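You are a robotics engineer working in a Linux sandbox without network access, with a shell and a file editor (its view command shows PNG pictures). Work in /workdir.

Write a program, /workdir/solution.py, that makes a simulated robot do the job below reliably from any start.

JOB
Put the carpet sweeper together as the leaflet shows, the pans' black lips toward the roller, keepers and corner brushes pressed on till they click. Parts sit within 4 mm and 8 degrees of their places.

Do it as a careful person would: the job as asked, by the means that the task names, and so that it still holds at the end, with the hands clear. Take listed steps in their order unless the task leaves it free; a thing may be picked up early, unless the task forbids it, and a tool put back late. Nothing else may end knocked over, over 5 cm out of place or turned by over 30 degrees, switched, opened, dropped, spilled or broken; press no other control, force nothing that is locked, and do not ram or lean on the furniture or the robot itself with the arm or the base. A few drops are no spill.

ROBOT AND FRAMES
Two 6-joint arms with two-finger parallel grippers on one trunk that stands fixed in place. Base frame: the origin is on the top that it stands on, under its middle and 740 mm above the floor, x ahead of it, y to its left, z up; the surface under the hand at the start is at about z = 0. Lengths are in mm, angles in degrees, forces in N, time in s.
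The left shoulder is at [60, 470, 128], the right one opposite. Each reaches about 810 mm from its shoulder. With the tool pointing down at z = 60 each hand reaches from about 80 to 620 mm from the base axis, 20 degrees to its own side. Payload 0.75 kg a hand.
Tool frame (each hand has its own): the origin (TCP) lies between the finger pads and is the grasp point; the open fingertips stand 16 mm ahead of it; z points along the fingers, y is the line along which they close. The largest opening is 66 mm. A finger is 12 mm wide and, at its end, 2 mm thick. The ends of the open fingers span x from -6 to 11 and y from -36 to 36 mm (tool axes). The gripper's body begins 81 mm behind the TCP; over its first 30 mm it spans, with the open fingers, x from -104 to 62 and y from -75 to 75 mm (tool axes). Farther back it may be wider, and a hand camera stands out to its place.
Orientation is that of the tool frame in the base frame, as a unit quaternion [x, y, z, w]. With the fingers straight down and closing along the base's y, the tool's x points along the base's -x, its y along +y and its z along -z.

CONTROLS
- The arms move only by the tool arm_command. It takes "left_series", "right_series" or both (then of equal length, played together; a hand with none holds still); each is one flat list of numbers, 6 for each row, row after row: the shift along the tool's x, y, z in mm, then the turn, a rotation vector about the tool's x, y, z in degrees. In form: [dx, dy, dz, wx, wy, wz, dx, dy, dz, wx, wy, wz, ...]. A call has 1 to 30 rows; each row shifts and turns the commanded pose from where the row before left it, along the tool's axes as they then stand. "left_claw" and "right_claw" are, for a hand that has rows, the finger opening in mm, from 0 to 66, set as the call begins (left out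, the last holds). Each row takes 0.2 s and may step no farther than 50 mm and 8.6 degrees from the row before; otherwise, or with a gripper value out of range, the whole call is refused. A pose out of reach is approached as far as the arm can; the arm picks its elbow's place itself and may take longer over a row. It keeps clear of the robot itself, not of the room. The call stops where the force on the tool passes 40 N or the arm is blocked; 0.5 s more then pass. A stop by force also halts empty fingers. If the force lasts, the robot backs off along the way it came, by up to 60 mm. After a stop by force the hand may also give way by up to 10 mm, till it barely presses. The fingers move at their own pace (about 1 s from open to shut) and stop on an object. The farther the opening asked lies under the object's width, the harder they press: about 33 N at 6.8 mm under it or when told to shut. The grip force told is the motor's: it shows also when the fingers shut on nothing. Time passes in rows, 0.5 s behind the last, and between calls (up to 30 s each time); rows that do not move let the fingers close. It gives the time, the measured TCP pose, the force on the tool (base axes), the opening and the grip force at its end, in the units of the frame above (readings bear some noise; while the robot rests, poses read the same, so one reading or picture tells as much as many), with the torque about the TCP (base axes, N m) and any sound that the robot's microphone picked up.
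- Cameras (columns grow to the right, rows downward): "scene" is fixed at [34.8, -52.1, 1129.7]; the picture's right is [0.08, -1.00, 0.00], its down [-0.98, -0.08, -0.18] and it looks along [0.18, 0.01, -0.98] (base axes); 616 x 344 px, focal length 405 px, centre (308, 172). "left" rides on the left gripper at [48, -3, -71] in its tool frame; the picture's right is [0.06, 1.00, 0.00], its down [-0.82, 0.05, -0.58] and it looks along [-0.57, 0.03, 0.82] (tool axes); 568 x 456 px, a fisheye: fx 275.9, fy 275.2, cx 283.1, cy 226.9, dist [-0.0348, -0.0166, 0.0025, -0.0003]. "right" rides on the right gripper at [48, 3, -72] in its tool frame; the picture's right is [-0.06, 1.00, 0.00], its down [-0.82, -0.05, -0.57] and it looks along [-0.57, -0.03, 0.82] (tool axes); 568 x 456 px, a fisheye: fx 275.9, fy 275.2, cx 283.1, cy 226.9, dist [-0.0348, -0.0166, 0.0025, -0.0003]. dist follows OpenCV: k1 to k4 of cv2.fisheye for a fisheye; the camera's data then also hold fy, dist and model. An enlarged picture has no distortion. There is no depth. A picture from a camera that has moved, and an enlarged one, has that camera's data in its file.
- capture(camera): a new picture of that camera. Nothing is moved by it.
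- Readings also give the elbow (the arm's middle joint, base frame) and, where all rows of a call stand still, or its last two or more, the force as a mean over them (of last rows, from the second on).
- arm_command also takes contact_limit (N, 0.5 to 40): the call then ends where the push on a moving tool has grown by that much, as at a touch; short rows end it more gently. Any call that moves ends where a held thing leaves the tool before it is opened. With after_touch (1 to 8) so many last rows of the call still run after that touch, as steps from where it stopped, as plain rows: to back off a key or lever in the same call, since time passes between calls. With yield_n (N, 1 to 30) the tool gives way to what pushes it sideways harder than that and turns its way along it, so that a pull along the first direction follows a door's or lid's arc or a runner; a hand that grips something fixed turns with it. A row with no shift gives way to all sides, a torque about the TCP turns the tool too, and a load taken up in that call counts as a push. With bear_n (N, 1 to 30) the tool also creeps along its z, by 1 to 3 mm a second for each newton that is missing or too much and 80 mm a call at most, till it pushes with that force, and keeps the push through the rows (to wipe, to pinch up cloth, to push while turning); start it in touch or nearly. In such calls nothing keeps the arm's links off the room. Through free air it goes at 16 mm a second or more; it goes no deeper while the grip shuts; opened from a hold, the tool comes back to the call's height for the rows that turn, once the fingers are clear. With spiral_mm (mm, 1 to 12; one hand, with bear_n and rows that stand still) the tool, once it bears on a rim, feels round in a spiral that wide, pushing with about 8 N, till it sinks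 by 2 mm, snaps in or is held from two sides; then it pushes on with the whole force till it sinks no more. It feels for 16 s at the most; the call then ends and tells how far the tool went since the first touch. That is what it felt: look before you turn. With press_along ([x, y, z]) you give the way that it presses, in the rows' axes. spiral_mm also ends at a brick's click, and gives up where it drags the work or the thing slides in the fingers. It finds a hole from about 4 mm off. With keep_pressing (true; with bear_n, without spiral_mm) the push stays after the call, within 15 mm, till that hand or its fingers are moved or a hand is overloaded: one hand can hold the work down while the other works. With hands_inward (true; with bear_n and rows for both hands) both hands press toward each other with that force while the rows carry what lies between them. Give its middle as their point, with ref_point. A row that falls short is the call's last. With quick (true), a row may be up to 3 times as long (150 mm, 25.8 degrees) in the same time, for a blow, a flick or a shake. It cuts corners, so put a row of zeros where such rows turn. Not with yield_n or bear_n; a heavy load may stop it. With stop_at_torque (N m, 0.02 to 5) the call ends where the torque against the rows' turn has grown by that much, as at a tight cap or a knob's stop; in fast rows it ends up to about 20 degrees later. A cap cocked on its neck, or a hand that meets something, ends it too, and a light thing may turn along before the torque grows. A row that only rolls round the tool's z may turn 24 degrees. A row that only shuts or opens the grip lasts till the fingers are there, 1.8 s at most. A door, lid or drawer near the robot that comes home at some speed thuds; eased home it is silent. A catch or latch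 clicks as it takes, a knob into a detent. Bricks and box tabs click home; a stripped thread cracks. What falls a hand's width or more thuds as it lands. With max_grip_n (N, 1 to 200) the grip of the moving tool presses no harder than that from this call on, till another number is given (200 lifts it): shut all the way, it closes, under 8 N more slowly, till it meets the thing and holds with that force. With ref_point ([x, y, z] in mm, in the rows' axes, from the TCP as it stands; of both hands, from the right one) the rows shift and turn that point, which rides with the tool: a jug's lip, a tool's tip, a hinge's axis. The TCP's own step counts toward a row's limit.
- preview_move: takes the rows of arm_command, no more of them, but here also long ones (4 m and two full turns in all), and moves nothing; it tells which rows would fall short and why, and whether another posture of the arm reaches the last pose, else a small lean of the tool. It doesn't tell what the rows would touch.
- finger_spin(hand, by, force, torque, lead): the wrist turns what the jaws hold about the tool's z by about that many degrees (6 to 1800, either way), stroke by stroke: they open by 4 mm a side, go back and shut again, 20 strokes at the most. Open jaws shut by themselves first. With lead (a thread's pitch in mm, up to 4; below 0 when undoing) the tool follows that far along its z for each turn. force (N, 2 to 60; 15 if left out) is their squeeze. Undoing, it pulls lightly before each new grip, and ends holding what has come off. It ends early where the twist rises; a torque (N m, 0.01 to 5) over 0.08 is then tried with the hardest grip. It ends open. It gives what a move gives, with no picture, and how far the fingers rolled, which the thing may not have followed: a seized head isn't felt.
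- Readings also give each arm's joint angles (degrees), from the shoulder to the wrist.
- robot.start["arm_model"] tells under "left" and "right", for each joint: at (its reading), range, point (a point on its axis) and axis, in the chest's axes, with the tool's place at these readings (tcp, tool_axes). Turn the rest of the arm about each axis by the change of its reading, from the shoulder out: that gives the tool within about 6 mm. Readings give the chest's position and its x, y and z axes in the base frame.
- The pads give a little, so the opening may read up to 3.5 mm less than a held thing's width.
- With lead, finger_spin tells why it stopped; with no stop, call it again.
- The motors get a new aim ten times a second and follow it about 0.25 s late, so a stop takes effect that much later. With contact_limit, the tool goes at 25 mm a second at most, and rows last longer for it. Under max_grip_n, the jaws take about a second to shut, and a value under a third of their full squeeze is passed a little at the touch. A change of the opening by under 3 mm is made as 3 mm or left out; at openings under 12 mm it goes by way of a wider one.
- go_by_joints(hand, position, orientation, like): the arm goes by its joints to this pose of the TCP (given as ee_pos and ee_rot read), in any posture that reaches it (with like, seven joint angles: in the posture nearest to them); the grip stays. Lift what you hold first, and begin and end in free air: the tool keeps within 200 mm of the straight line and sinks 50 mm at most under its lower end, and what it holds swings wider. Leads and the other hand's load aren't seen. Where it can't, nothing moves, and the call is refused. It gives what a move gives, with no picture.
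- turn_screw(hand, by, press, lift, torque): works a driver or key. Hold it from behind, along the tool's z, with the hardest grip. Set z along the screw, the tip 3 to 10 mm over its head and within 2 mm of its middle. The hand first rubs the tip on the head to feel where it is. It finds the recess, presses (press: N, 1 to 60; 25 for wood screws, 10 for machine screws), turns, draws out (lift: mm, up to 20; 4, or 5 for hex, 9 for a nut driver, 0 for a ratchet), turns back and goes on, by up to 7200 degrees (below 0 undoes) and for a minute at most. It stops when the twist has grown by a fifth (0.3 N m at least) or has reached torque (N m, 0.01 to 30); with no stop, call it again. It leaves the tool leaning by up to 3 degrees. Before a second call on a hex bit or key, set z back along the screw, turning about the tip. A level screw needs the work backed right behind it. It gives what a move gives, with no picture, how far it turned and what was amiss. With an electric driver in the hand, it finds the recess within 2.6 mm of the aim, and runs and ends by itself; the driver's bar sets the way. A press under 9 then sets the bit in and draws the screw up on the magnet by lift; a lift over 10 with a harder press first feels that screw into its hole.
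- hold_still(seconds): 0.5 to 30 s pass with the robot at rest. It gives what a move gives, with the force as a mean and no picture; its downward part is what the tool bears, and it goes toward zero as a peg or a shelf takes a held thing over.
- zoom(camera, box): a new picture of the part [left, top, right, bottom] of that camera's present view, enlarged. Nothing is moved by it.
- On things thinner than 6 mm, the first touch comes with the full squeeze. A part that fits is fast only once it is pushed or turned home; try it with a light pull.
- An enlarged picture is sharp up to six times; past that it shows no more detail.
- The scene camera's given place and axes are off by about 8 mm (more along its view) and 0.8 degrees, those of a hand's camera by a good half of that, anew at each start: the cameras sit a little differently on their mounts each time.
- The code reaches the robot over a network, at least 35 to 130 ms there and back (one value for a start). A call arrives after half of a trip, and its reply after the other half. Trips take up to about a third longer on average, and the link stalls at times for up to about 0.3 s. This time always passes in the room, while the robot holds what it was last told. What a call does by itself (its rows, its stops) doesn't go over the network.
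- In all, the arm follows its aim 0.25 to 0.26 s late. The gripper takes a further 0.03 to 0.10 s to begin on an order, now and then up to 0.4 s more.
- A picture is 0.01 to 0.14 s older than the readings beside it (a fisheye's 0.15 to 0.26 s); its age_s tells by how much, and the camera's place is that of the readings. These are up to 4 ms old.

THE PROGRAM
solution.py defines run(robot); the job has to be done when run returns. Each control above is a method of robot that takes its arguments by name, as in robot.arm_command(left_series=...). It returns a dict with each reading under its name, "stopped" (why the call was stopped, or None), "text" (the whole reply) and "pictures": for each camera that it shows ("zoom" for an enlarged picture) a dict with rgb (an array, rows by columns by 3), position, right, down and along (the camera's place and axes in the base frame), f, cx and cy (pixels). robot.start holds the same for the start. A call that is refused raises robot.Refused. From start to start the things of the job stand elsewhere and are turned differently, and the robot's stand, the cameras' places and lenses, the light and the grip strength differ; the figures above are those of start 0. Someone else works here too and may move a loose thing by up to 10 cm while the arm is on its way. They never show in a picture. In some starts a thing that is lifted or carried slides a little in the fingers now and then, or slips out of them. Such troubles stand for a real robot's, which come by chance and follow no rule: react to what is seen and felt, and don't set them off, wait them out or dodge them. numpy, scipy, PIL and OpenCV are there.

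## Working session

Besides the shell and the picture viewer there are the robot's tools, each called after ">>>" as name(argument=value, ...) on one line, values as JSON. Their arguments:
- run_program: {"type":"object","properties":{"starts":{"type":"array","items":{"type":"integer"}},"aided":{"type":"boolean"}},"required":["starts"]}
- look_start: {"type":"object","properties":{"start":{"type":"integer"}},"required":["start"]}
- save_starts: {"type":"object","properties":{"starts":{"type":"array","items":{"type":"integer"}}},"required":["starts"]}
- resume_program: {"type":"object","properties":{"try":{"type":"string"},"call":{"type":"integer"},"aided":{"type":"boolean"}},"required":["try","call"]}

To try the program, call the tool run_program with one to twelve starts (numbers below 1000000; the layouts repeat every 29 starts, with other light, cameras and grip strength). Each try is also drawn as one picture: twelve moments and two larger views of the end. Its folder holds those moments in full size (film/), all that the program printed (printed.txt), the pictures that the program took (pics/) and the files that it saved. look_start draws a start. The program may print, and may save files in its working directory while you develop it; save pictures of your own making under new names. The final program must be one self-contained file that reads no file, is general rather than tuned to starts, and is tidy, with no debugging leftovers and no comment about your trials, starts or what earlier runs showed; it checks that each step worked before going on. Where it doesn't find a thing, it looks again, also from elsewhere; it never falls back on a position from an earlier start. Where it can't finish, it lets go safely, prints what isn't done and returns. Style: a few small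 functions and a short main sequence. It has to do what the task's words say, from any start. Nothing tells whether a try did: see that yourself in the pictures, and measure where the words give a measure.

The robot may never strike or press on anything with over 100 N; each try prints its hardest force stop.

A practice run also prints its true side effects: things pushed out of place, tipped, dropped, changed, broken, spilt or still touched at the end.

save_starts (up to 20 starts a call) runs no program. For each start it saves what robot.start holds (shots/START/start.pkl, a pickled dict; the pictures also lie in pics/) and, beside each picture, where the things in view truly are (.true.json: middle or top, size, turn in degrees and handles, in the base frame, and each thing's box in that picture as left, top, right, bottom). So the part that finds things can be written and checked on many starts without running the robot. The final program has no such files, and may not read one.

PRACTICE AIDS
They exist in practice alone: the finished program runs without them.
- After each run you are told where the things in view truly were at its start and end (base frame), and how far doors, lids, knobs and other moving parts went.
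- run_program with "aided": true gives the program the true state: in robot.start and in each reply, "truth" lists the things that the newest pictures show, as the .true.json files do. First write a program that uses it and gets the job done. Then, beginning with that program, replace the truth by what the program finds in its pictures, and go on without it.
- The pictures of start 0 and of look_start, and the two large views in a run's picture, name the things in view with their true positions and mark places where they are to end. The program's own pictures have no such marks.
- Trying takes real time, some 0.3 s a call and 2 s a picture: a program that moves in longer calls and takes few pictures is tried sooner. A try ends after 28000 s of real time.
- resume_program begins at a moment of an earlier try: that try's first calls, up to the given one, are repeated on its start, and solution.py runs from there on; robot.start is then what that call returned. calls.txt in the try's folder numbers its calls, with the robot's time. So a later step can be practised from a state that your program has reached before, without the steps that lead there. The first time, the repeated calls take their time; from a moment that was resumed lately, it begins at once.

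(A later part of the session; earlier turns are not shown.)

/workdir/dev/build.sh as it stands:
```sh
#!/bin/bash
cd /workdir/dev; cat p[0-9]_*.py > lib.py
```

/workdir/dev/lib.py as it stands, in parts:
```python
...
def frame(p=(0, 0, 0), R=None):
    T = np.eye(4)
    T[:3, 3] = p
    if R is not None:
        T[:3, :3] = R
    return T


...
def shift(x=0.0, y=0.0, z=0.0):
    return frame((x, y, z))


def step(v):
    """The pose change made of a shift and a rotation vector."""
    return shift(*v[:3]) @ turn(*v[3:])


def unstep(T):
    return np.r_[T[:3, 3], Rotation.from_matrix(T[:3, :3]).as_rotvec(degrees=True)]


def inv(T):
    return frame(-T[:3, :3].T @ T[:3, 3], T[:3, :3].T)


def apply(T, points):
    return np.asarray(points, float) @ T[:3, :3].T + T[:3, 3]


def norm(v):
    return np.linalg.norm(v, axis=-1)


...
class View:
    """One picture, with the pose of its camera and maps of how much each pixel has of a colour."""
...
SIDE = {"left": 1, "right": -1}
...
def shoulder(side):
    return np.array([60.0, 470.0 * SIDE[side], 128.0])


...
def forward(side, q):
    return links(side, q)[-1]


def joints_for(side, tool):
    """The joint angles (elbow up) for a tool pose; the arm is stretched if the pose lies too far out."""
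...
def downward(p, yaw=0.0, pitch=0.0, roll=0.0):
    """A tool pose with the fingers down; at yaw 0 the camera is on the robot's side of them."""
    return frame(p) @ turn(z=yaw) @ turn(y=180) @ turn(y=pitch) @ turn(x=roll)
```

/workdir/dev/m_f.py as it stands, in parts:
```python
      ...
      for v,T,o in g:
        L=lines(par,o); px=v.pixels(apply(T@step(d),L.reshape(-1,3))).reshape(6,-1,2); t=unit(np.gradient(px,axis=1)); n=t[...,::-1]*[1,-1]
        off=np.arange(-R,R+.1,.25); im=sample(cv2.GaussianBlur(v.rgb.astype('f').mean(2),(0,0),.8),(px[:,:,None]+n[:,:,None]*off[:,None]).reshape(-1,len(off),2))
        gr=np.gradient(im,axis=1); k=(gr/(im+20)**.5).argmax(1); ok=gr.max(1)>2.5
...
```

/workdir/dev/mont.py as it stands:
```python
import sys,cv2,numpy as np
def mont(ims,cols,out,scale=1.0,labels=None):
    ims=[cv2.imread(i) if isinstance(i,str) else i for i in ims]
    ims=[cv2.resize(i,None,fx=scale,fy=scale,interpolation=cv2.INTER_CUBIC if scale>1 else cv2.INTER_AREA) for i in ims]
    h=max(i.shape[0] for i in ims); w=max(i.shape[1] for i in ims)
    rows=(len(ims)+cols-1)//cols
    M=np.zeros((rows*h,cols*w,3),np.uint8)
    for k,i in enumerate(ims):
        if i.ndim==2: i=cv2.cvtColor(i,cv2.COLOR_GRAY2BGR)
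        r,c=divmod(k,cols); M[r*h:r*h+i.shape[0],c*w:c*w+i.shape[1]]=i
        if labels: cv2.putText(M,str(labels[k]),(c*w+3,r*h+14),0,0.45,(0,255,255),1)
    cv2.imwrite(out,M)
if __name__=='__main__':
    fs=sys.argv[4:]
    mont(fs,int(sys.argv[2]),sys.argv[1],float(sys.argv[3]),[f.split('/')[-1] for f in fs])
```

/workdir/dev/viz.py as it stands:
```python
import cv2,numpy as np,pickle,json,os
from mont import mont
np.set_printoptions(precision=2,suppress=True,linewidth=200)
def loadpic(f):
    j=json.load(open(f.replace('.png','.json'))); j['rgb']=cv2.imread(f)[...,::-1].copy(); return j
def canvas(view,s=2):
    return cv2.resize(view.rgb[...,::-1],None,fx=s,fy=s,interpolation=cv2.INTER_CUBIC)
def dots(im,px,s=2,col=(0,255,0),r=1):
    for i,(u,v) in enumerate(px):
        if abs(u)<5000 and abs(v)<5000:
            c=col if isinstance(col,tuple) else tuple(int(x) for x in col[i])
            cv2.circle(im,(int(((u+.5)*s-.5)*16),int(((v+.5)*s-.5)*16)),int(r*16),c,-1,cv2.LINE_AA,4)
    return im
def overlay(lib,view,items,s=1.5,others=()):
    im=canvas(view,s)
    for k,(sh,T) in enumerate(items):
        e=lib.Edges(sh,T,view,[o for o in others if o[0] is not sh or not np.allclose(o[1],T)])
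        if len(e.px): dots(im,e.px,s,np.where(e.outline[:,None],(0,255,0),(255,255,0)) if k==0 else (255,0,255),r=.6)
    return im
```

View /workdir/out/a.png

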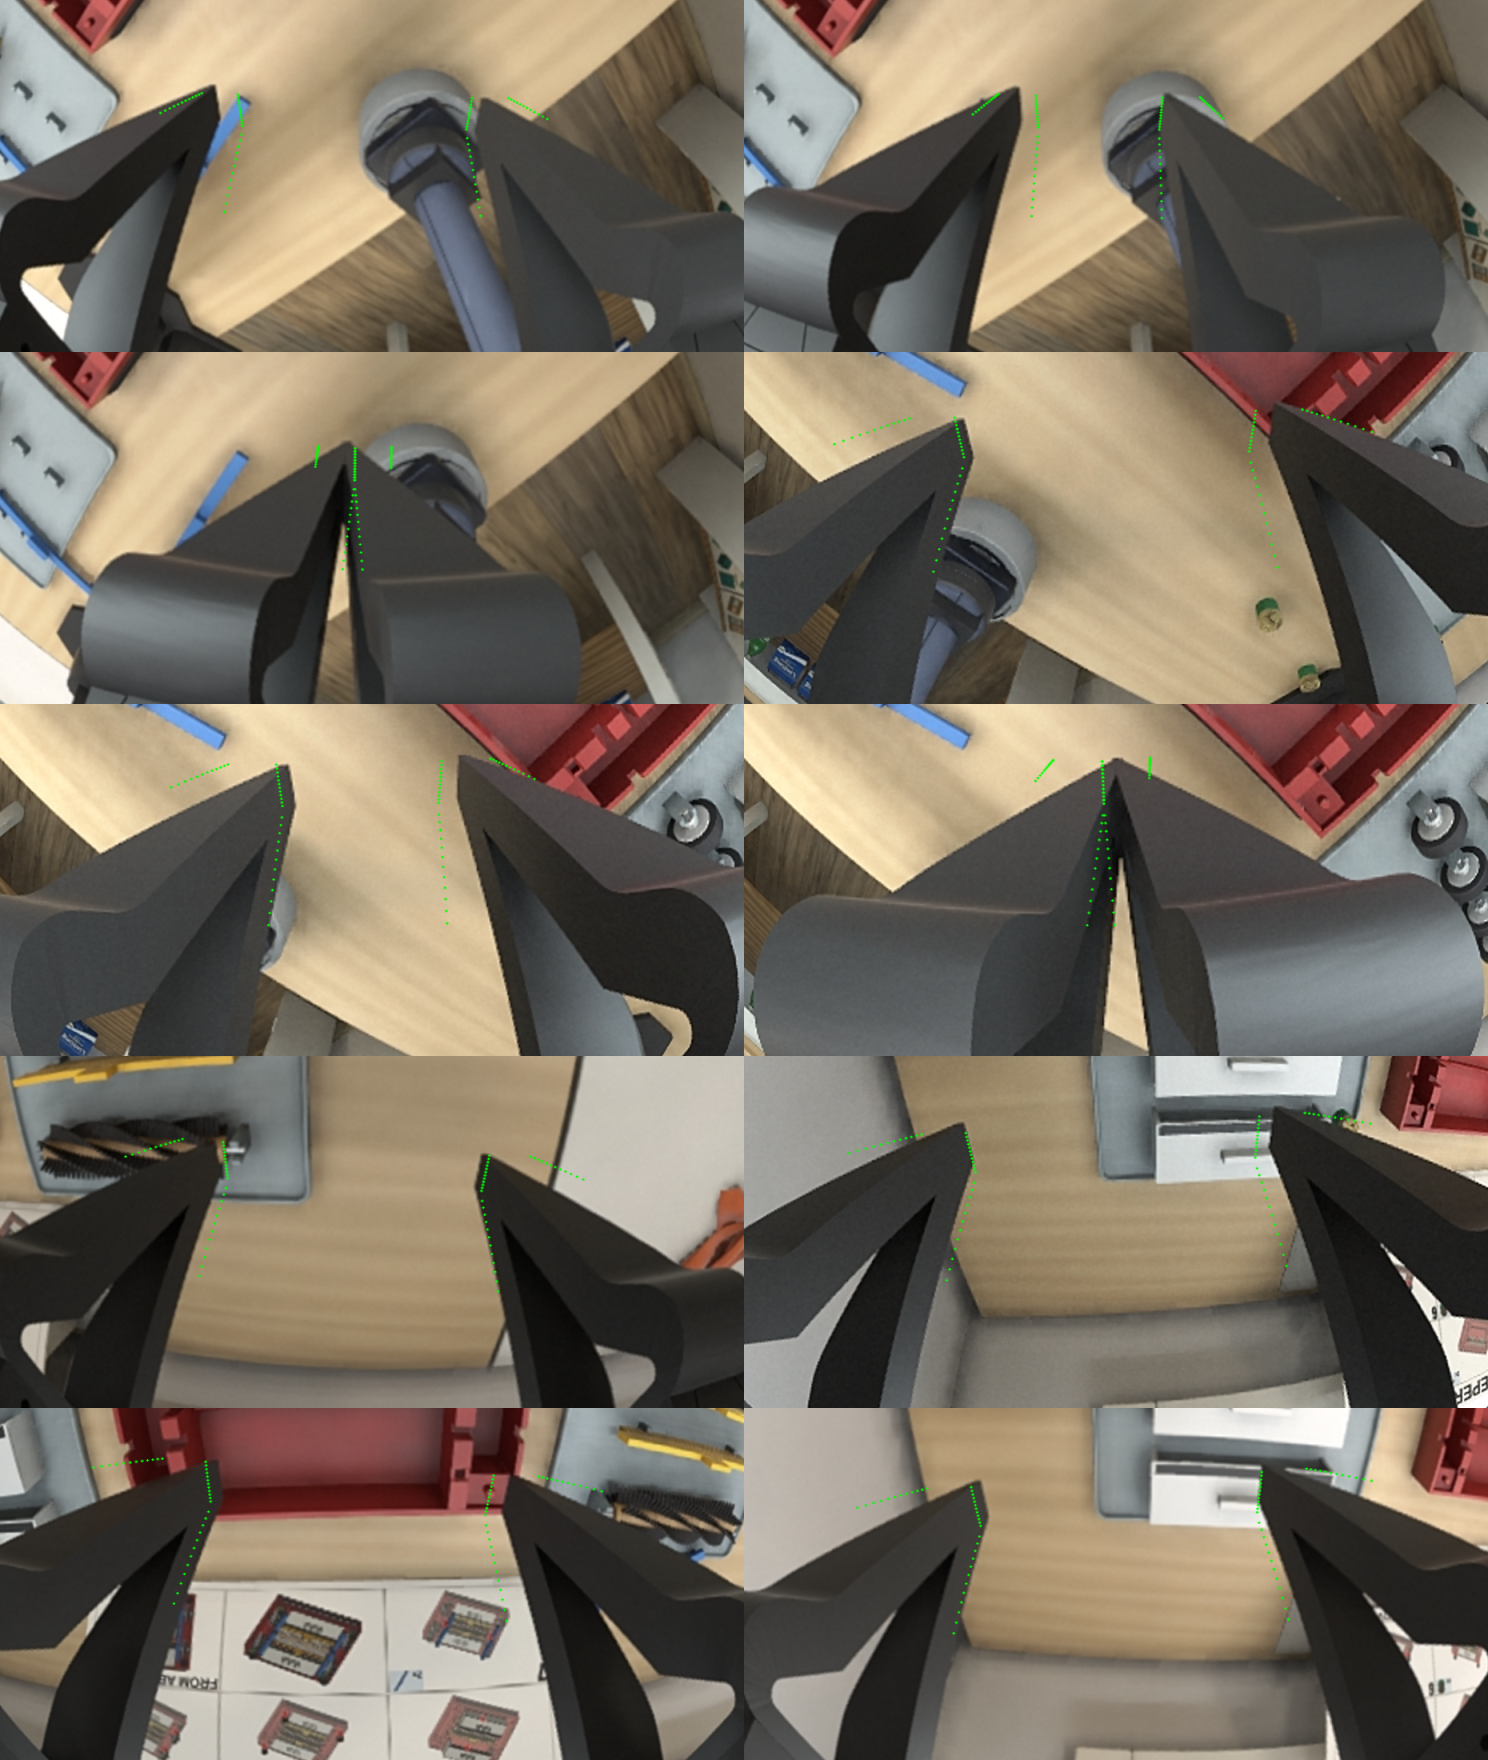

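```bash
cd /workdir/dev; export OMP_NUM_THREADS=1 OPENBLAS_NUM_THREADS=1; python3 - <<'E'
s=open('m_f.py').read()
s=s.replace("n=t[...,::-1]*[1,-1]\n","n=t[...,::-1]*[1,-1]; cen=np.repeat(px.reshape(2,-1,2).mean(1),3,0)[:,None]; n*=np.sign(((px-cen)*n).sum(2).mean(1))[:,None,None]\n")
open('m_f.py','w').write(s)
E
python3 m_f.py; python3 mont.py ../out/b.png 1 .6 ../out/a.png
```

```text
{'x0': -1.42, 'x1': 8.84, 't': -0.1, 'b0': -13.85, 'b1': 16.3, 'yi': 3.26, 'yo': 14.98, 'g': 0.1} 0.28 [ 0.32 -1.08 -0.23  0.36 -0.    0.12] [4.73 3.11 3.78 0.72 0.44 0.54]
{'x0': -1.08, 'x1': 9.2, 't': -0.03, 'b0': -13.27, 'b1': 16.63, 'yi': 3.15, 'yo': 15.13, 'g': 0.13} 0.26 [-0.06 -1.11 -0.17  0.3   0.01  0.1 ] [4.73 3.12 3.81 0.66 0.37 0.49]
{'x0': -1.06, 'x1': 9.26, 't': -0.23, 'b0': -13.25, 'b1': 16.59, 'yi': 3.13, 'yo': 15.2, 'g': 0.13} 0.24 [-0.06 -1.13 -0.17  0.24  0.01  0.05] [4.73 3.11 3.8  0.61 0.26 0.46]
{'x0': -1.07, 'x1': 9.28, 't': -0.29, 'b0': -13.22, 'b1': 16.61, 'yi': 3.11, 'yo': 15.06, 'g': 0.14} 0.23 [-0.06 -1.14 -0.22  0.24 -0.03  0.06] [4.72 3.11 3.79 0.65 0.37 0.46]
{'x0': -1.06, 'x1': 9.29, 't': -0.27, 'b0': -13.2, 'b1': 16.63, 'yi': 3.13, 'yo': 15.01, 'g': 0.12} 0.23 [-0.04 -1.14 -0.26  0.24  0.01  0.04] [4.73 3.1  3.79 0.62 0.26 0.47]
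{'x0': -1.06, 'x1': 9.29, 't': -0.32, 'b0': -13.18, 'b1': 16.66, 'yi': 3.11, 'yo': 14.95, 'g': 0.11} 0.22 [-0.03 -1.16 -0.28  0.2  -0.   -0.  ] [4.72 3.08 3.81 0.62 0.26 0.52]
[[-12.    -4.85   5.34   0.3   -0.44  -0.08]
 [  1.44   1.84  -4.69   0.06   0.03   0.39]
 [ -1.85  -2.38  -0.03  -0.02   0.    -0.34]
 [ -4.23   1.19   3.41   0.25  -0.34  -0.32]
 [  9.31   1.19  -4.67  -0.66  -0.05   0.11]
 [  1.26  -4.26   6.48  -0.    -0.12  -0.46]
 [ -3.17   1.8    3.64   0.04  -0.36  -0.22]
 [ -0.25  -3.52   7.26   1.07   0.29   0.16]]
```

View /workdir/out/b.png

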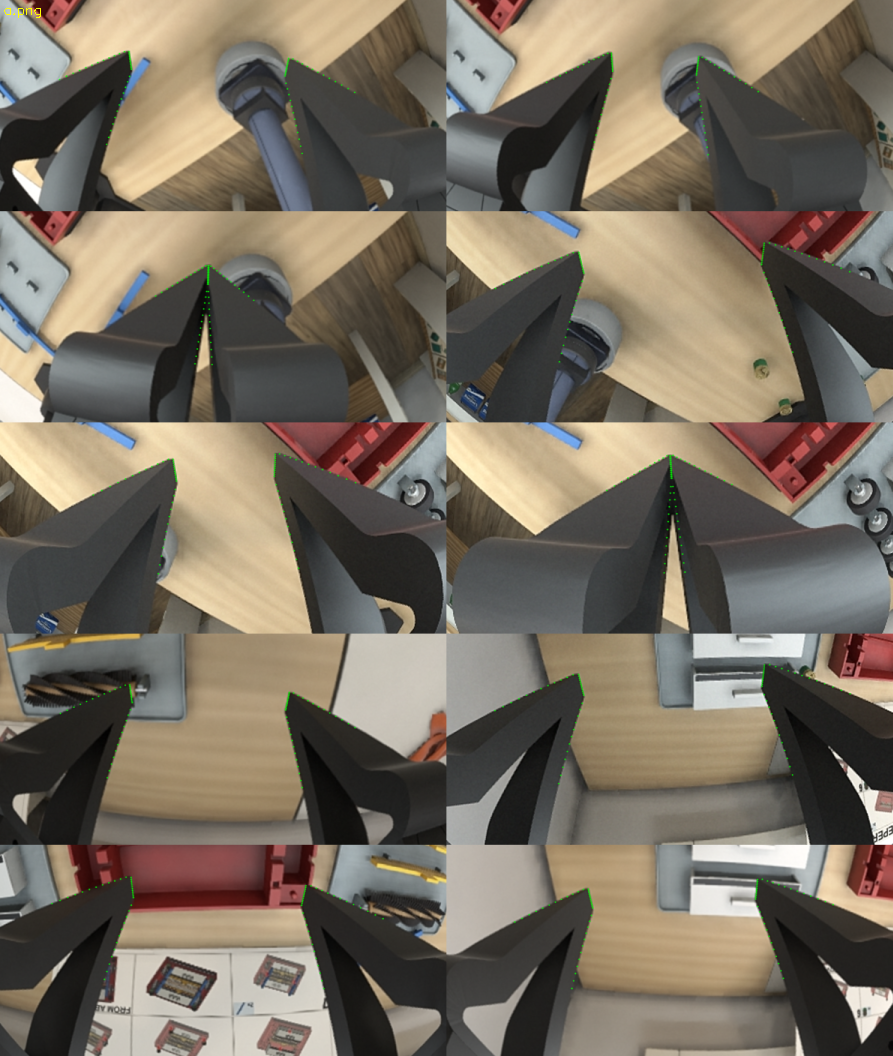

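```bash
cd /workdir/dev
cat ../runs/009_start1/pics/217_right.json; echo; cat > p5_arm.py <<'E'


# ---------------------------------------------------------------- moving an arm

class Setback(Exception):
    """A step did not come off; the reason is the message."""


class Arm:
    """One arm, spoken to in true poses: it makes up for the joints' offsets and friction."""

    def __init__(self, robot, side):
        self.robot, self.side, self.reading = robot, side, robot.start
        self.offsets, self.mount = np.zeros(6), np.zeros(6)
        self.camera = inv(self.read_pose()) @ View(robot.start["pictures"][side]).pose
        self.command = self.read_pose()
        self.way = np.zeros(6, int)
        self.learnt = np.zeros((3, 6))
        self.heard = ""

    def read_pose(self):
        rotation = Rotation.from_quat(self.reading[self.side + "_ee_rot"]).as_matrix()
        return frame(self.reading[self.side + "_ee_pos"], rotation)

    def joints(self):
        return joints_for(self.side, self.read_pose()) + self.offsets

    def tool(self):
        return forward(self.side, self.joints())

    def opening(self):
        return self.reading[self.side + "_opening"]

    def lead(self, q):
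        """By how much the command has to lead each joint, the way it is going, for the joint to get there."""
        out = norm(forward(self.side, q)[:2, 3] - shoulder(self.side)[:2])
        sag = np.array([0, -0.0024 * out, -0.45, 0, 0, 0])
        friction = np.array([0.22, 0.1 + 0.0013 * out, 0.65, 0.2, 0.3, 0.3])
        return sag + friction * self.way + self.learnt[self.way, range(6)]

    def send(self, poses, opening=None, **options):
        rows = []
        for pose in poses:
            change = unstep(inv(self.command) @ pose)
            pieces = int(max(norm(change[:3]) / 48, norm(change[3:]) / 8.3)) + 1
            for left in range(pieces, 0, -1):
                rows.append(unstep(inv(self.command) @ pose) / left)
                self.command = self.command @ step(rows[-1])
        if opening is not None:
            options[self.side + "_claw"] = float(opening)
        for i in range(0, len(rows), 30):
            series = {self.side + "_series": np.ravel(rows[i:i + 30]).tolist()}
            self.reading = self.robot.arm_command(**series, **options)
            if self.reading["stopped"]:
                self.command = self.read_pose()
                raise Setback(self.reading["stopped"])

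    def follow(self, path, learn=True, **options):
        """Moves through a list of joint angles."""
        before = first = self.joints()
        poses = []
        for q in path:
            self.way = np.where(np.abs(q - before) > 0.03, np.sign(q - before), self.way).astype(int)
            poses.append(forward(self.side, q - self.offsets + self.lead(q)))
            before = q
        self.send(poses + poses[-1:], **options)
        if learn:
            miss = np.clip(path[-1] - self.joints(), -0.6, 0.6) * (np.abs(path[-1] - first) > 0.03)
            self.learnt[self.way, range(6)] += 0.4 * miss

    def route(self, start, goal, pace=35.0):
        """Joint angles from pose to pose: straight if they are near, else swinging round the shoulder."""
        a, b = joints_for(self.side, start), joints_for(self.side, goal)
        length = norm(goal[:3, 3] - start[:3, 3])
        count = int(max(length / pace, np.abs(b - a).max() / 7)) + 1
        path = []
        for f in np.arange(1, count + 1) / count:
            pose = forward(self.side, a + f * (b - a))
            first = 0 if length < 150 else 2
            pose[first:3, 3] = (start + f * (goal - start))[first:3, 3]
            path.append(joints_for(self.side, pose))
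        return path

    def move(self, *goals, pace=35.0, **options):
        poses = [self.tool(), *goals]
        self.follow([q for a, b in zip(poses, poses[1:]) for q in self.route(a, b, pace)], **options)
E
./build.sh; cd ..; cat > solution.py <<'E'
import sys; sys.path.insert(0,'/workdir/dev')
from lib import *
import pickle
np.set_printoptions(precision=2,suppress=True,linewidth=200)
def run(robot):
    A={h:Arm(robot,h) for h in SIDE}; rng=np.random.default_rng(0); log=[]
    for h,s in SIDE.items(): A[h].move(downward([330,s*400,220]))
    h,s=('left',1) if robot.start['truth'][0]['centre'][1]>0 else ('right',-1); a=A[h]
    def err(G,T): return np.r_[apply(G,[0,0,30])-apply(T,[0,0,30]),unstep(G@inv(T))[5]]
    for k in range(24):
        G=downward([rng.uniform(230,380),s*rng.uniform(0,120),100],-s*rng.uniform(0,90))
        a.move(shift(z=40)@downward([300,s*130,100],-s*40),shift(z=25)@G); a.move(G,pace=9); E=[err(G,a.tool())]
        for it in range(8):
            if norm(E[-1][:2])<.5 and abs(E[-1][3])<.2: break
            if k%2==0 or norm(E[-1][:2])>3: a.follow([joints_for(h,shift(z=-E[-1][2])@G)])
            else:
                q=a.joints(); J=np.array([(E[-1]-err(G,forward(h,q+.1*v)))/.1 for v in np.eye(6)[3:]]).T[[0,1,3]]
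                dq=np.linalg.solve(J,E[-1][[0,1,3]]); dq[abs(dq)<.07]=0; a.follow([q+np.r_[0,0,0,dq]])
            E.append(err(G,a.tool()))
        T=a.tool(); a.move(shift(z=-7)@T,pace=(4,8)[k//2%2]); log.append((k,np.array(E),err(shift(z=-7)@T,a.tool()),a.learnt.copy()))
    pickle.dump(log,open('log.pkl','wb'))
E
cat > dev/t11.py <<'E'
from viz import *
import sys
for f in sys.argv[1:]:
    log=pickle.load(open(f+'/log.pkl','rb'))
    for m in (0,1):
        for k,E,d,l in log[m::2]: print(k,np.hypot(E[:,0],E[:,1]).round(1),'z',E[0,2].round(1),E[-1,2].round(1),'yaw',E[0,3].round(2),E[-1,3].round(2),'down',d)
    print(l)
E
```

```text
{"position": [233.7, -112.5, 233.4], "right": [0.0541, 0.9983, -0.0216], "down": [0.8238, -0.0324, 0.5659], "along": [0.5643, -0.0483, -0.8241], "f": 275.9, "cx": 283.1, "cy": 226.9, "fy": 275.2, "dist": [-0.0348, -0.0166, 0.0025, -0.0003], "model": "fisheye", "age_s": 0.194}
```

>>> run_program(starts=[1,8], aided=true)

```text
start 1: the program ran to its end; ended at 267 s after 200 calls; force stops 0; side effects: none; picture: runs/013_start1/film.png
truly, at the start (base frame, mm): carpet sweeper housing middle [341.0, 15.0, 24.0], turned -89.0 degrees; brush roller middle [460.0, 321.0, 29.0], turned -93.0 degrees; sweeper comb middle [395.0, 324.0, 31.0], turned -93.0 degrees; dust pan middle [475.0, -310.0, 30.0], turned -90.0 degrees; sweeper wheel middle [309.0, -214.0, 31.0], turned -90.0 degrees; sweeper wheel middle [309.0, -278.0, 31.0], turned -90.0 degrees; sweeper comb middle [350.0, 326.0, 31.0], turned -93.0 degrees; dust pan middle [388.0, -310.0, 30.0], turned -90.0 degrees; sweeper wheel middle [309.0, -342.0, 31.0], turned -90.0 degrees; sweeper wheel middle [309.0, -406.0, 31.0], turned -90.0 degrees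; axle keeper middle [549.0, 315.0, 14.0], turned -152.0 degrees; corner brush middle [192.0, -102.0, 12.0], turned 31.0 degrees; corner brush middle [172.0, -286.0, 12.0], turned 175.0 degrees; axle keeper middle [109.0, -34.0, 12.0], turned 8.0 degrees; corner brush middle [118.0, -192.0, 12.0], turned -124.0 degrees; corner brush middle [225.0, -214.0, 16.0], turned -71.0 degrees
truly, at the end (base frame, mm): carpet sweeper housing middle [341.0, 15.0, 24.0], turned -89.0 degrees; brush roller middle [460.0, 321.0, 29.0], turned -93.0 degrees; sweeper comb middle [395.0, 324.0, 31.0], turned -93.0 degrees; dust pan middle [475.0, -310.0, 30.0], turned -90.0 degrees; sweeper wheel middle [309.0, -214.0, 31.0], turned -90.0 degrees; sweeper wheel middle [309.0, -278.0, 31.0], turned -90.0 degrees; sweeper comb middle [350.0, 326.0, 31.0], turned -93.0 degrees; dust pan middle [388.0, -310.0, 30.0], turned -90.0 degrees; sweeper wheel middle [309.0, -342.0, 31.0], turned -90.0 degrees; sweeper wheel middle [309.0, -406.0, 31.0], turned -90.0 degrees; axle keeper middle [549.0, 315.0, 14.0], turned -152.0 degrees; corner brush middle [192.0, -102.0, 12.0], turned 31.0 degrees; corner brush middle [172.0, -286.0, 12.0], turned 175.0 degrees; axle keeper middle [109.0, -34.0, 12.0], turned 8.0 degrees; corner brush middle [118.0, -192.0, 12.0], turned -124.0 degrees; corner brush middle [225.0, -214.0, 16.0], turned -71.0 degrees

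start 8: the program ran to its end; ended at 232 s after 172 calls; force stops 0; side effects: none; picture: runs/013_start8/film.png
truly, at the start (base frame, mm): carpet sweeper housing middle [338.0, -5.0, 24.0], turned -90.0 degrees; brush roller middle [463.0, 292.0, 29.0], turned -89.0 degrees; sweeper comb middle [398.0, 291.0, 31.0], turned -89.0 degrees; dust pan middle [475.0, -310.0, 30.0], turned -90.0 degrees; sweeper wheel middle [309.0, -214.0, 31.0], turned -90.0 degrees; sweeper wheel middle [309.0, -278.0, 31.0], turned -90.0 degrees; sweeper comb middle [353.0, 290.0, 31.0], turned -89.0 degrees; dust pan middle [388.0, -310.0, 30.0], turned -90.0 degrees; sweeper wheel middle [309.0, -342.0, 31.0], turned -90.0 degrees; sweeper wheel middle [309.0, -406.0, 31.0], turned -90.0 degrees; axle keeper middle [209.0, 169.0, 15.0], turned 96.0 degrees; corner brush middle [165.0, -103.0, 12.0], turned -147.0 degrees; corner brush middle [126.0, -216.0, 12.0], turned 51.0 degrees; axle keeper middle [220.0, 303.0, 16.0], turned 1.0 degrees; corner brush middle [270.0, -164.0, 12.0], turned -9.0 degrees; corner brush middle [101.0, -76.0, 12.0], turned -21.0 degrees
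truly, at the end (base frame, mm): carpet sweeper housing middle [338.0, -5.0, 24.0], turned -90.0 degrees; brush roller middle [463.0, 292.0, 29.0], turned -89.0 degrees; sweeper comb middle [398.0, 291.0, 31.0], turned -89.0 degrees; dust pan middle [475.0, -310.0, 30.0], turned -90.0 degrees; sweeper wheel middle [309.0, -214.0, 31.0], turned -90.0 degrees; sweeper wheel middle [309.0, -278.0, 31.0], turned -90.0 degrees; sweeper comb middle [353.0, 290.0, 31.0], turned -89.0 degrees; dust pan middle [388.0, -310.0, 30.0], turned -90.0 degrees; sweeper wheel middle [309.0, -342.0, 31.0], turned -90.0 degrees; sweeper wheel middle [309.0, -406.0, 31.0], turned -90.0 degrees; axle keeper middle [209.0, 169.0, 15.0], turned 96.0 degrees; corner brush middle [165.0, -103.0, 12.0], turned -147.0 degrees; corner brush middle [126.0, -216.0, 12.0], turned 51.0 degrees; axle keeper middle [220.0, 303.0, 16.0], turned 1.0 degrees; corner brush middle [270.0, -164.0, 12.0], turned -9.0 degrees; corner brush middle [101.0, -76.0, 12.0], turned -21.0 degrees
```

```bash
cd /workdir/dev; python3 t11.py ../runs/013_start1 ../runs/013_start8
```

```text
0 [2.6 0.8 1.1 1.7 0.9 2.2 1.2 0.8 3. ] z -7.9 -32.6 yaw -0.02 -0.02 down [-1.48  1.33 -3.7  -0.  ]
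2 [2.2 0.3] z -2.4 -7.5 yaw -0.0 -0.0 down [-1.51  0.95 -1.   -0.  ]
4 [1.1 1.2 1.2 0.9 1.5 1.1 0.9 0.7 0.5] z -4.8 -10.7 yaw -0.07 0.25 down [-0.35  0.33 -1.5  -0.  ]
6 [0.8 0.8 0.4] z -0.5 -1.8 yaw 0.09 -0.03 down [-0.16  0.16 -0.3   0.  ]
8 [2.6 1.6 0.4] z 2.7 2.9 yaw 0.25 -0.15 down [-0.29  2.28 -0.2   0.  ]
10 [1.  1.  1.  0.3] z -1.9 -4.2 yaw -0.22 -0.11 down [ 0.41 -0.64  1.8   0.  ]
12 [1.2 0.4] z -0.2 -0.5 yaw 0.1 0.02 down [ 1.07 -0.49  1.2   0.  ]
14 [2.2 1.1 1.  0.9 0.7 0.8 1.3 0.8 0.8] z 0.2 -3.1 yaw -0.08 -0.08 down [ 0.62 -1.14  0.5  -0.14]
16 [2.  0.9 0.6 1.8 0.8 0.9 0.9 0.3] z 0.3 0.8 yaw 0.2 -0.06 down [ 0.82 -0.14  0.3  -0.07]
18 [0.8 1.1 0.8 0.8 0.8 1.1 0.9 1.9 2. ] z 1.3 -3.3 yaw 0.33 -0.18 down [ 0.91 -1.94  1.9  -0.11]
20 [1.2 0.9 0.8 0.8 0.4] z 0.8 0.1 yaw -0.02 -0.02 down [-0.82  0.87  1.1   0.11]
22 [1.2 0.7 1.1 0.9 1.8 0.8 0.3 0.2] z -0.0 1.1 yaw -0.09 0.13 down [-0.24  0.87 -0.1   0.11]
1 [0.3] z 0.8 0.8 yaw -0.01 -0.01 down [-0.05 -0.16  0.1   0.  ]
3 [1.4 0.8 0.9 1.  1.  0.5 1.4 0.2] z 0.3 7.8 yaw 0.1 -0.13 down [ 0.24 -0.54 -1.   -0.11]
5 [1.7 1.2 0.9 1.  0.6 0.8 0.5 0.4] z 0.7 5.8 yaw 0.04 -0.17 down [ 0.47 -0.72  0.2   0.  ]
7 [0.1 1.1 1.1 1.6 2.3 0.8 0.9 0.7 0.8] z -1.3 9.2 yaw 0.42 -0.09 down [ 0.38 -0.22 -0.5   0.  ]
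9 [1.2 1.2 1.3 0.3] z -0.2 2.2 yaw 0.02 0.12 down [ 0.55 -0.67  0.6   0.  ]
11 [1.3 0.6 1.7 1.3 1.2 0.3] z -1.8 6.3 yaw -0.15 -0.15 down [-0.03  1.64  0.6  -0.11]
13 [1.8 1.8 2.7 2.7 2.2 1.1 1.2 0.3] z 1.0 10.8 yaw 0.1 -0.15 down [-0.44  0.67 -0.1   0.  ]
15 [1.  0.9 1.5 0.9 0.7 0.7 0.8 0.9 1.8] z -2.6 -6.1 yaw -0.04 0.22 down [1.89 0.17 0.9  0.16]
17 [0.5 0.6 1.1 1.2 1.7 1.8 1.3 0.2] z -0.2 5.2 yaw 0.0 0.0 down [-0.34  0.24  0.5  -0.  ]
19 [1.5 0.7 0.8 0.6 1.1 0.8 1.  1.2 2.2] z 0.6 16.4 yaw 0.13 -0.21 down [ 1.12 -1.82  2.2  -0.  ]
21 [0.9 1.2 0.9 0.4] z 1.1 5.2 yaw 0.19 0.19 down [ 0.13 -0.19  0.5   0.  ]
23 [0.9 1.  1.2 0.6 0.1] z -0.1 4.2 yaw 0.23 0.07 down [0.06 0.14 0.4  0.  ]
[[ 0.    0.    0.    0.    0.    0.  ]
 [ 0.2   1.14 -0.18 -0.34  0.09  0.37]
 [ 0.24  1.17  0.1  -0.25  0.63  0.14]]
0 [2.1 2.4 0.2] z -3.7 -10.9 yaw 0.13 0.14 down [ 0.4  -0.12 -1.8  -0.  ]
2 [1.9 1.8 0.8 0.6 1.1 1.3 0.7 1.4 2.8] z -1.6 -6.9 yaw -0.26 -0.1 down [-1.   -0.12 -1.9  -0.1 ]
4 [0.8 0.2] z 0.5 0.6 yaw -0.35 -0.09 down [0.3 0.2 0.4 0. ]
6 [1.4 0.7 0.4] z 1.3 3.3 yaw -0.09 0.03 down [0.36 0.92 1.7  0.46]
8 [2.1 0.9 0.1] z 0.3 -3.1 yaw 0.24 -0.09 down [-0.36 -0.33 -0.5   0.  ]
10 [0.7 0.4] z 1.9 1.8 yaw 0.22 0.1 down [-0.18 -0.89  1.2   0.  ]
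12 [2.2 0.4] z 1.9 2.2 yaw 0.06 -0.02 down [ 0.89  0.47  1.6  -0.24]
14 [1.6 0.8 0.7 1.1 0.3] z -0.9 -2.0 yaw -0.03 -0.14 down [0.99 0.86 1.2  0.  ]
16 [0.8 0.4] z -0.4 1.6 yaw 0.06 0.06 down [-0.56 -0.69 -1.6  -0.09]
18 [1.  0.2 1.3 1.1 0.7 0.4] z 1.7 2.4 yaw 0.14 -0.07 down [ 0.04  0.48 -0.5   0.  ]
20 [0.4] z -0.8 -0.8 yaw 0.14 0.14 down [ 0.2  -0.34  0.4   0.  ]
22 [1.  0.7 0.5 1.  0.5 0.1 0.2 1.1 1.1] z -1.9 -0.6 yaw 0.23 -0.24 down [ 0.12  0.04  0.3  -0.25]
1 [0.5 0.5 0.3 1.2 2.5 0.4] z -0.9 2.6 yaw 0.01 0.01 down [ 0.23 -0.03  0.   -0.  ]
3 [1.7 0.7 0.9 0.2] z -2.8 -1.4 yaw 0.36 -0.1 down [-0.06 -0.06 -1.4   0.  ]
5 [1.5 0.8 2.6 3.2 2.4 0.3 0.4 0.5 0.4] z 0.7 10.7 yaw 0.06 -0.3 down [1.21 2.18 1.6  0.  ]
7 [0.3] z -0.1 -0.1 yaw -0.16 -0.16 down [ 0.   0.2 -0.1 -0. ]
9 [0.8 2.9 0.3 1.5 1.  0.8 1.1 0.3 0.8] z -2.1 7.5 yaw -0.12 -0.44 down [ 0.53  0.35 -0.2   0.  ]
11 [0.6 0.7 0.8 1.  0.7 1.  0.9 0.8 1.1] z 0.4 14.4 yaw 0.04 0.27 down [ 0.09  0.26  1.3  -0.  ]
13 [1.2 1.4 1.  0.8 0.9 0.7 1.3 1.4 1.8] z 1.2 12.4 yaw 0.01 0.01 down [ 0.4  0.6 -0.9 -0. ]
15 [2.  1.  0.8 1.1 0.8 0.5 2.8 0.4] z -7.7 -16.3 yaw -0.02 -0.12 down [-0.88 -1.8  -0.   -0.1 ]
17 [1.  1.6 1.1 0.8 0.8 1.  0.1] z -1.4 4.8 yaw -0.0 -0.0 down [-0.15 -0.12 -0.1   0.11]
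19 [2.  3.  0.4 1.8 1.6 1.5 1.5 0.4 0.8] z -0.5 2.5 yaw -0.02 -0.25 down [-0.79 -1.44 -0.    0.34]
21 [0.6 1.6 0.3] z 1.1 5.6 yaw -0.19 -0.03 down [ 0.03 -0.15  1.3   0.1 ]
23 [0.2] z -0.6 -0.6 yaw -0.07 -0.07 down [ 0.26  0.04 -0.4  -0.16]
[[ 0.    0.    0.    0.21  0.    0.  ]
 [-0.03  0.43  0.38  0.64 -0.52 -0.16]
 [-0.    0.46  0.81  0.87 -0.17 -0.2 ]]
```

```bash
cd /workdir/dev; python3 - <<'E'
s=open('p5_arm.py').read()
a=s.index("    def lead("); b=s.index("    def send(")
s=s[:a]+'''    def aim(self, q, way):
        """The command that brings the joints to q, each going its way (1, -1, or 0 to stay stuck)."""
        out = norm(forward(self.side, q)[:2, 3] - shoulder(self.side)[:2])
        sag = np.array([0, -0.0024 * out, -0.5, 0, 0, 0])
        friction = np.array([0.22, 0.1 + 0.0013 * out, 0.6, 0.22, 0.25, 0.3])
        learnt = np.where(way == 0, self.learnt[1:].mean(0), self.learnt[way, range(6)])
        return forward(self.side, q - self.offsets + sag + friction * way + learnt)

    def tie(self):
        """Makes the command known, after a start or a stop."""
        self.command = self.read_pose()
        self.reading = self.robot.go_by_joints(hand=self.side, position=self.command[:3, 3].tolist(),
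                                               orientation=self.reading[self.side + "_ee_rot"])

'''+s[b:]
a=s.index("    def follow("); b=s.index("    def route(")
s=s[:a]+'''    def follow(self, path, learn=True, rest=0, **options):
        """Moves through a list of joint angles."""
        ways = np.diff([self.joints(), *path], axis=0)
        ways = (np.sign(ways) * (np.abs(ways) > 0.02)).astype(int)
        poses = [self.aim(q, way) for q, way in zip(path, ways)]
        self.send(poses + poses[-1:] * (1+(rest>0)) + [self.aim(path[-1], 0 * ways[-1])] * rest, **options)
        if learn:
            self.learnt[ways[-1], range(6)] += 0.25 * np.clip(path[-1] - self.joints(), -0.5, 0.5)

'''+s[b:]
s=s.replace("        self.way = np.zeros(6, int)\n","")
open('p5_arm.py','w').write(s)
E
./build.sh; cd ..; cat > solution.py <<'E'
import sys; sys.path.insert(0,'/workdir/dev')
from lib import *
import pickle
np.set_printoptions(precision=2,suppress=True,linewidth=200)
def run(robot):
    A={h:Arm(robot,h) for h in SIDE}; rng=np.random.default_rng(0); log=[]
    for h,s in SIDE.items(): A[h].tie(); A[h].move(downward([330,s*400,220]))
    h,s=('left',1) if robot.start['truth'][0]['centre'][1]>0 else ('right',-1); a=A[h]
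    def err(G,T): return np.r_[apply(G,[0,0,30])-apply(T,[0,0,30]),unstep(G@inv(T))[5]]
    for k in range(32):
        G=downward([rng.uniform(230,380),s*rng.uniform(0,120),90],-s*rng.uniform(0,90)); rest=k//2%2
        a.move(shift(z=50)@downward([300,s*130,100],-s*40),shift(z=25)@G); a.move(G,pace=9,rest=rest); E=[err(G,a.tool())]
        for it in range(6):
            if norm(E[-1][:2])<.5 and abs(E[-1][3])<.25: break
            q=a.joints(); js=[0,2,5] if k%2==0 else [3,4,5]
            J=np.array([(E[-1]-err(G,forward(h,q+.1*v)))/.1 for v in np.eye(6)[js]]).T[[0,1,3]]
            dq=np.linalg.solve(J,E[-1][[0,1,3]]); dq[abs(dq)*np.r_[norm(J[:2,:2].T),1.6]<.3]=0; q[js]+=dq; a.follow([q],rest=rest)
            E.append(err(G,a.tool()))
        q=a.joints(); q[1]+=.8; a.follow([q],rest=rest); log.append((k,np.array(E),err(forward(h,q),a.tool()),a.learnt.copy()))
    pickle.dump(log,open('log.pkl','wb'))
E
cat > dev/t11.py <<'E'
from viz import *
import sys
L=[pickle.load(open(f+'/log.pkl','rb')) for f in sys.argv[1:]]
for m in range(4):
    rows=sum([log[m::4] for log in L],[])
    for k,E,d,l in rows[:8]: print(k,np.hypot(E[:,0],E[:,1]).round(1),'z',E[0,2].round(1),E[-1,2].round(1),'yaw',E[-1,3].round(2),'down',d)
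    print('==',m,'iters',np.mean([len(r[1])-1 for r in rows]),'rms after nudge',np.sqrt(np.mean(np.concatenate([(r[1][1:,:2]**2).sum(1) for r in rows]))),'down',np.sqrt(np.mean([r[2]**2 for r in rows],0)))
for log in L: print(log[-1][3])
E
```

```text
(no output)
```

>>> run_program(starts=[1,8], aided=true)

```text
start 1: the program ran to its end; ended at 338 s after 218 calls; force stops 0; side effects: none; picture: runs/014_start1/film.png
truly, at the start (base frame, mm): carpet sweeper housing middle [341.0, 15.0, 24.0], turned -89.0 degrees; brush roller middle [460.0, 321.0, 29.0], turned -93.0 degrees; sweeper comb middle [395.0, 324.0, 31.0], turned -93.0 degrees; dust pan middle [475.0, -310.0, 30.0], turned -90.0 degrees; sweeper wheel middle [309.0, -214.0, 31.0], turned -90.0 degrees; sweeper wheel middle [309.0, -278.0, 31.0], turned -90.0 degrees; sweeper comb middle [350.0, 326.0, 31.0], turned -93.0 degrees; dust pan middle [388.0, -310.0, 30.0], turned -90.0 degrees; sweeper wheel middle [309.0, -342.0, 31.0], turned -90.0 degrees; sweeper wheel middle [309.0, -406.0, 31.0], turned -90.0 degrees; axle keeper middle [549.0, 315.0, 14.0], turned -152.0 degrees; corner brush middle [192.0, -102.0, 12.0], turned 31.0 degrees; corner brush middle [172.0, -286.0, 12.0], turned 175.0 degrees; axle keeper middle [109.0, -34.0, 12.0], turned 8.0 degrees; corner brush middle [118.0, -192.0, 12.0], turned -124.0 degrees; corner brush middle [225.0, -214.0, 16.0], turned -71.0 degrees
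truly, at the end (base frame, mm): carpet sweeper housing middle [341.0, 15.0, 24.0], turned -89.0 degrees; brush roller middle [460.0, 321.0, 29.0], turned -93.0 degrees; sweeper comb middle [395.0, 324.0, 31.0], turned -93.0 degrees; dust pan middle [475.0, -310.0, 30.0], turned -90.0 degrees; sweeper wheel middle [309.0, -214.0, 31.0], turned -90.0 degrees; sweeper wheel middle [309.0, -278.0, 31.0], turned -90.0 degrees; sweeper comb middle [350.0, 326.0, 31.0], turned -93.0 degrees; dust pan middle [388.0, -310.0, 30.0], turned -90.0 degrees; sweeper wheel middle [309.0, -342.0, 31.0], turned -90.0 degrees; sweeper wheel middle [309.0, -406.0, 31.0], turned -90.0 degrees; axle keeper middle [549.0, 315.0, 14.0], turned -152.0 degrees; corner brush middle [192.0, -102.0, 12.0], turned 31.0 degrees; corner brush middle [172.0, -286.0, 12.0], turned 175.0 degrees; axle keeper middle [109.0, -34.0, 12.0], turned 8.0 degrees; corner brush middle [118.0, -192.0, 12.0], turned -124.0 degrees; corner brush middle [225.0, -214.0, 16.0], turned -71.0 degrees

start 8: the program ran to its end; ended at 310 s after 200 calls; force stops 0; side effects: none; picture: runs/014_start8/film.png
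truly, at the start (base frame, mm): carpet sweeper housing middle [338.0, -5.0, 24.0], turned -90.0 degrees; brush roller middle [463.0, 292.0, 29.0], turned -89.0 degrees; sweeper comb middle [398.0, 291.0, 31.0], turned -89.0 degrees; dust pan middle [475.0, -310.0, 30.0], turned -90.0 degrees; sweeper wheel middle [309.0, -214.0, 31.0], turned -90.0 degrees; sweeper wheel middle [309.0, -278.0, 31.0], turned -90.0 degrees; sweeper comb middle [353.0, 290.0, 31.0], turned -89.0 degrees; dust pan middle [388.0, -310.0, 30.0], turned -90.0 degrees; sweeper wheel middle [309.0, -342.0, 31.0], turned -90.0 degrees; sweeper wheel middle [309.0, -406.0, 31.0], turned -90.0 degrees; axle keeper middle [209.0, 169.0, 15.0], turned 96.0 degrees; corner brush middle [165.0, -103.0, 12.0], turned -147.0 degrees; corner brush middle [126.0, -216.0, 12.0], turned 51.0 degrees; axle keeper middle [220.0, 303.0, 16.0], turned 1.0 degrees; corner brush middle [270.0, -164.0, 12.0], turned -9.0 degrees; corner brush middle [101.0, -76.0, 12.0], turned -21.0 degrees
truly, at the end (base frame, mm): carpet sweeper housing middle [338.0, -5.0, 24.0], turned -90.0 degrees; brush roller middle [463.0, 292.0, 29.0], turned -89.0 degrees; sweeper comb middle [398.0, 291.0, 31.0], turned -89.0 degrees; dust pan middle [475.0, -310.0, 30.0], turned -90.0 degrees; sweeper wheel middle [309.0, -214.0, 31.0], turned -90.0 degrees; sweeper wheel middle [309.0, -278.0, 31.0], turned -90.0 degrees; sweeper comb middle [353.0, 290.0, 31.0], turned -89.0 degrees; dust pan middle [388.0, -310.0, 30.0], turned -90.0 degrees; sweeper wheel middle [309.0, -342.0, 31.0], turned -90.0 degrees; sweeper wheel middle [309.0, -406.0, 31.0], turned -90.0 degrees; axle keeper middle [209.0, 169.0, 15.0], turned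 96.0 degrees; corner brush middle [165.0, -103.0, 12.0], turned -147.0 degrees; corner brush middle [126.0, -216.0, 12.0], turned 51.0 degrees; axle keeper middle [220.0, 303.0, 16.0], turned 1.0 degrees; corner brush middle [270.0, -164.0, 12.0], turned -9.0 degrees; corner brush middle [101.0, -76.0, 12.0], turned -21.0 degrees
```

```bash
cd /workdir/dev; python3 t11.py ../runs/014_start1 ../runs/014_start8
```

```text
0 [0.4] z 1.6 1.6 yaw -0.02 down [ 0.62 -0.46  0.86 -0.  ]
4 [1.1 1.3 0.5] z 4.1 -0.9 yaw -0.07 down [-0.25  0.24 -1.43  0.  ]
8 [1.5 0.9 1.9 0.5 0.9 1.1 0.8] z -0.8 -3.3 yaw -0.07 down [-1.22 -0.21  0.23  0.16]
12 [1.2 1.5 1.2 0.6 0.9 0.6 0.5] z -0.4 -2.7 yaw -0.14 down [-0.25 -0.22  1.91 -0.09]
16 [0.7 0.6 0.8 0.5 0.4] z -1.1 -0.7 yaw 0.2 down [ 0.22 -0.23 -0.36  0.  ]
20 [0.8 0.9 0.4] z -0.5 0.8 yaw 0.09 down [ 0.25  1.38  1.09 -0.  ]
24 [0.7 0.4] z 0.5 0.6 yaw -0.07 down [ 0.56 -0.78  2.35 -0.  ]
28 [1.3 1.1 1.1 0.8 0.4] z 0.2 -1.9 yaw -0.15 down [ 0.21 -0.18  0.36  0.  ]
== 0 iters 2.625 rms after nudge 0.8973889648273871 down [0.48 0.6  1.24 0.05]
1 [0.9 3.  0.3] z 0.7 1.0 yaw 0.15 down [ 0.18 -0.4   0.17 -0.16]
5 [0.6 0.9 0.5 0.3] z -1.1 -1.1 yaw -0.06 down [ 0.07 -0.21 -0.4   0.  ]
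9 [0.8 0.9 0.9 0.7 0.7 0.6 0.6] z 1.2 3.8 yaw -0.13 down [ 0.24 -0.99  1.31  0.  ]
13 [1.  0.5 1.2 0.8 1.3 0.6 0.6] z 0.5 0.6 yaw -0.15 down [ 0.41 -0.54  1.49  0.  ]
17 [0.7 0.9 0.5 0.5] z 0.2 0.5 yaw 0.0 down [-0.07  0.3   0.85 -0.11]
21 [1.  1.2 0.5] z -0.2 -0.2 yaw -0.07 down [-0.74  0.41 -2.13  0.  ]
25 [0.9 0.9 0.5 1.5 0.8 1.2 0.9] z -0.1 0.5 yaw 0.04 down [ 0.1   0.18 -0.41  0.  ]
29 [2.8 2.  1.6 1.3 1.8 0.8 0.6] z 1.7 17.8 yaw 0.05 down [ 0.45 -0.44 -0.18 -0.  ]
== 1 iters 3.875 rms after nudge 1.0505984534646557 down [0.4  0.59 1.28 0.05]
2 [0.8 1.6 1.7 1.6 2.8 0.6 1. ] z 1.2 1.2 yaw -0.0 down [ 0.19 -0.71  0.34  0.  ]
6 [1.3 1.6 0.5] z 0.8 2.5 yaw -0.14 down [-0.2  -0.11  0.32  0.  ]
10 [2.9 2.4 2.3 0.8 0.1] z 0.4 -3.0 yaw 0.02 down [-0.62  0.06  1.27  0.  ]
14 [2.1 1.5 0.3] z -0.3 -2.6 yaw 0.03 down [-0.06 -0.03  0.5   0.  ]
18 [0.9 1.  0.2] z -0.2 1.6 yaw -0.14 down [-0.92 -0.05 -0.91  0.11]
22 [1.4 1.2 1.3 1.6 0.8 0.6 0.6] z -0.7 0.5 yaw 0.13 down [ 0.1  -0.25  2.29 -0.  ]
26 [1.6 0.6 0.8 2.3 0.7 0.9 2.5] z -2.1 -0.3 yaw 0.04 down [0.08 0.36 0.89 0.  ]
30 [1.9 1.5 1.8 0.9 1.6 1.6 1.3] z 0.6 1.6 yaw 0.28 down [ 0.53 -1.05 -0.24 -0.01]
== 2 iters 4.25 rms after nudge 1.4001762693403565 down [0.63 0.56 1.2  0.04]
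3 [1.8 0.5] z 0.4 0.1 yaw -0.02 down [-0.2  -0.13 -0.86  0.  ]
7 [1.3 0.7 0.8 0.7 0.3] z -0.2 -0.7 yaw 0.16 down [ 0.05 -0.71  0.26 -0.  ]
11 [1.1 1.1 0.8 0.6 0.6 0.6 0.6] z -0.6 0.4 yaw 0.21 down [-0.23  0.62  0.42 -0.  ]
15 [0.8 0.2] z -0.6 -0.7 yaw -0.14 down [0.04 0.34 0.71 0.  ]
19 [0.8 1.  0.9 0.9 0.7 0.7 0.7] z 2.4 3.4 yaw -0.1 down [ 0.1  -0.97  2.13  0.  ]
23 [1.9 0.6 0.4] z -0.6 -1.0 yaw 0.07 down [-0.68  0.88 -1.68 -0.  ]
27 [1.2 0.8 0.5] z -0.4 -0.8 yaw 0.06 down [-0.28  0.41 -2.31 -0.  ]
31 [0.5 1.  1.2 0.5] z -1.5 -2.3 yaw -0.04 down [ 0.62 -0.56  1.04 -0.  ]
== 3 iters 2.875 rms after nudge 0.7794134553078924 down [0.55 0.64 1.17 0.03]
[[-0.1   0.19 -0.65 -0.82 -0.5   0.01]
 [ 0.03  0.12 -0.86  0.07  0.16  0.08]
 [ 0.02 -0.03 -0.6   0.13  0.48 -0.03]]
[[ 0.    0.25 -0.35 -0.23 -0.85 -0.05]
 [-0.02  0.28 -0.52 -0.03  0.09 -0.05]
 [ 0.02 -0.12 -0.4   0.19  0.28 -0.15]]
```

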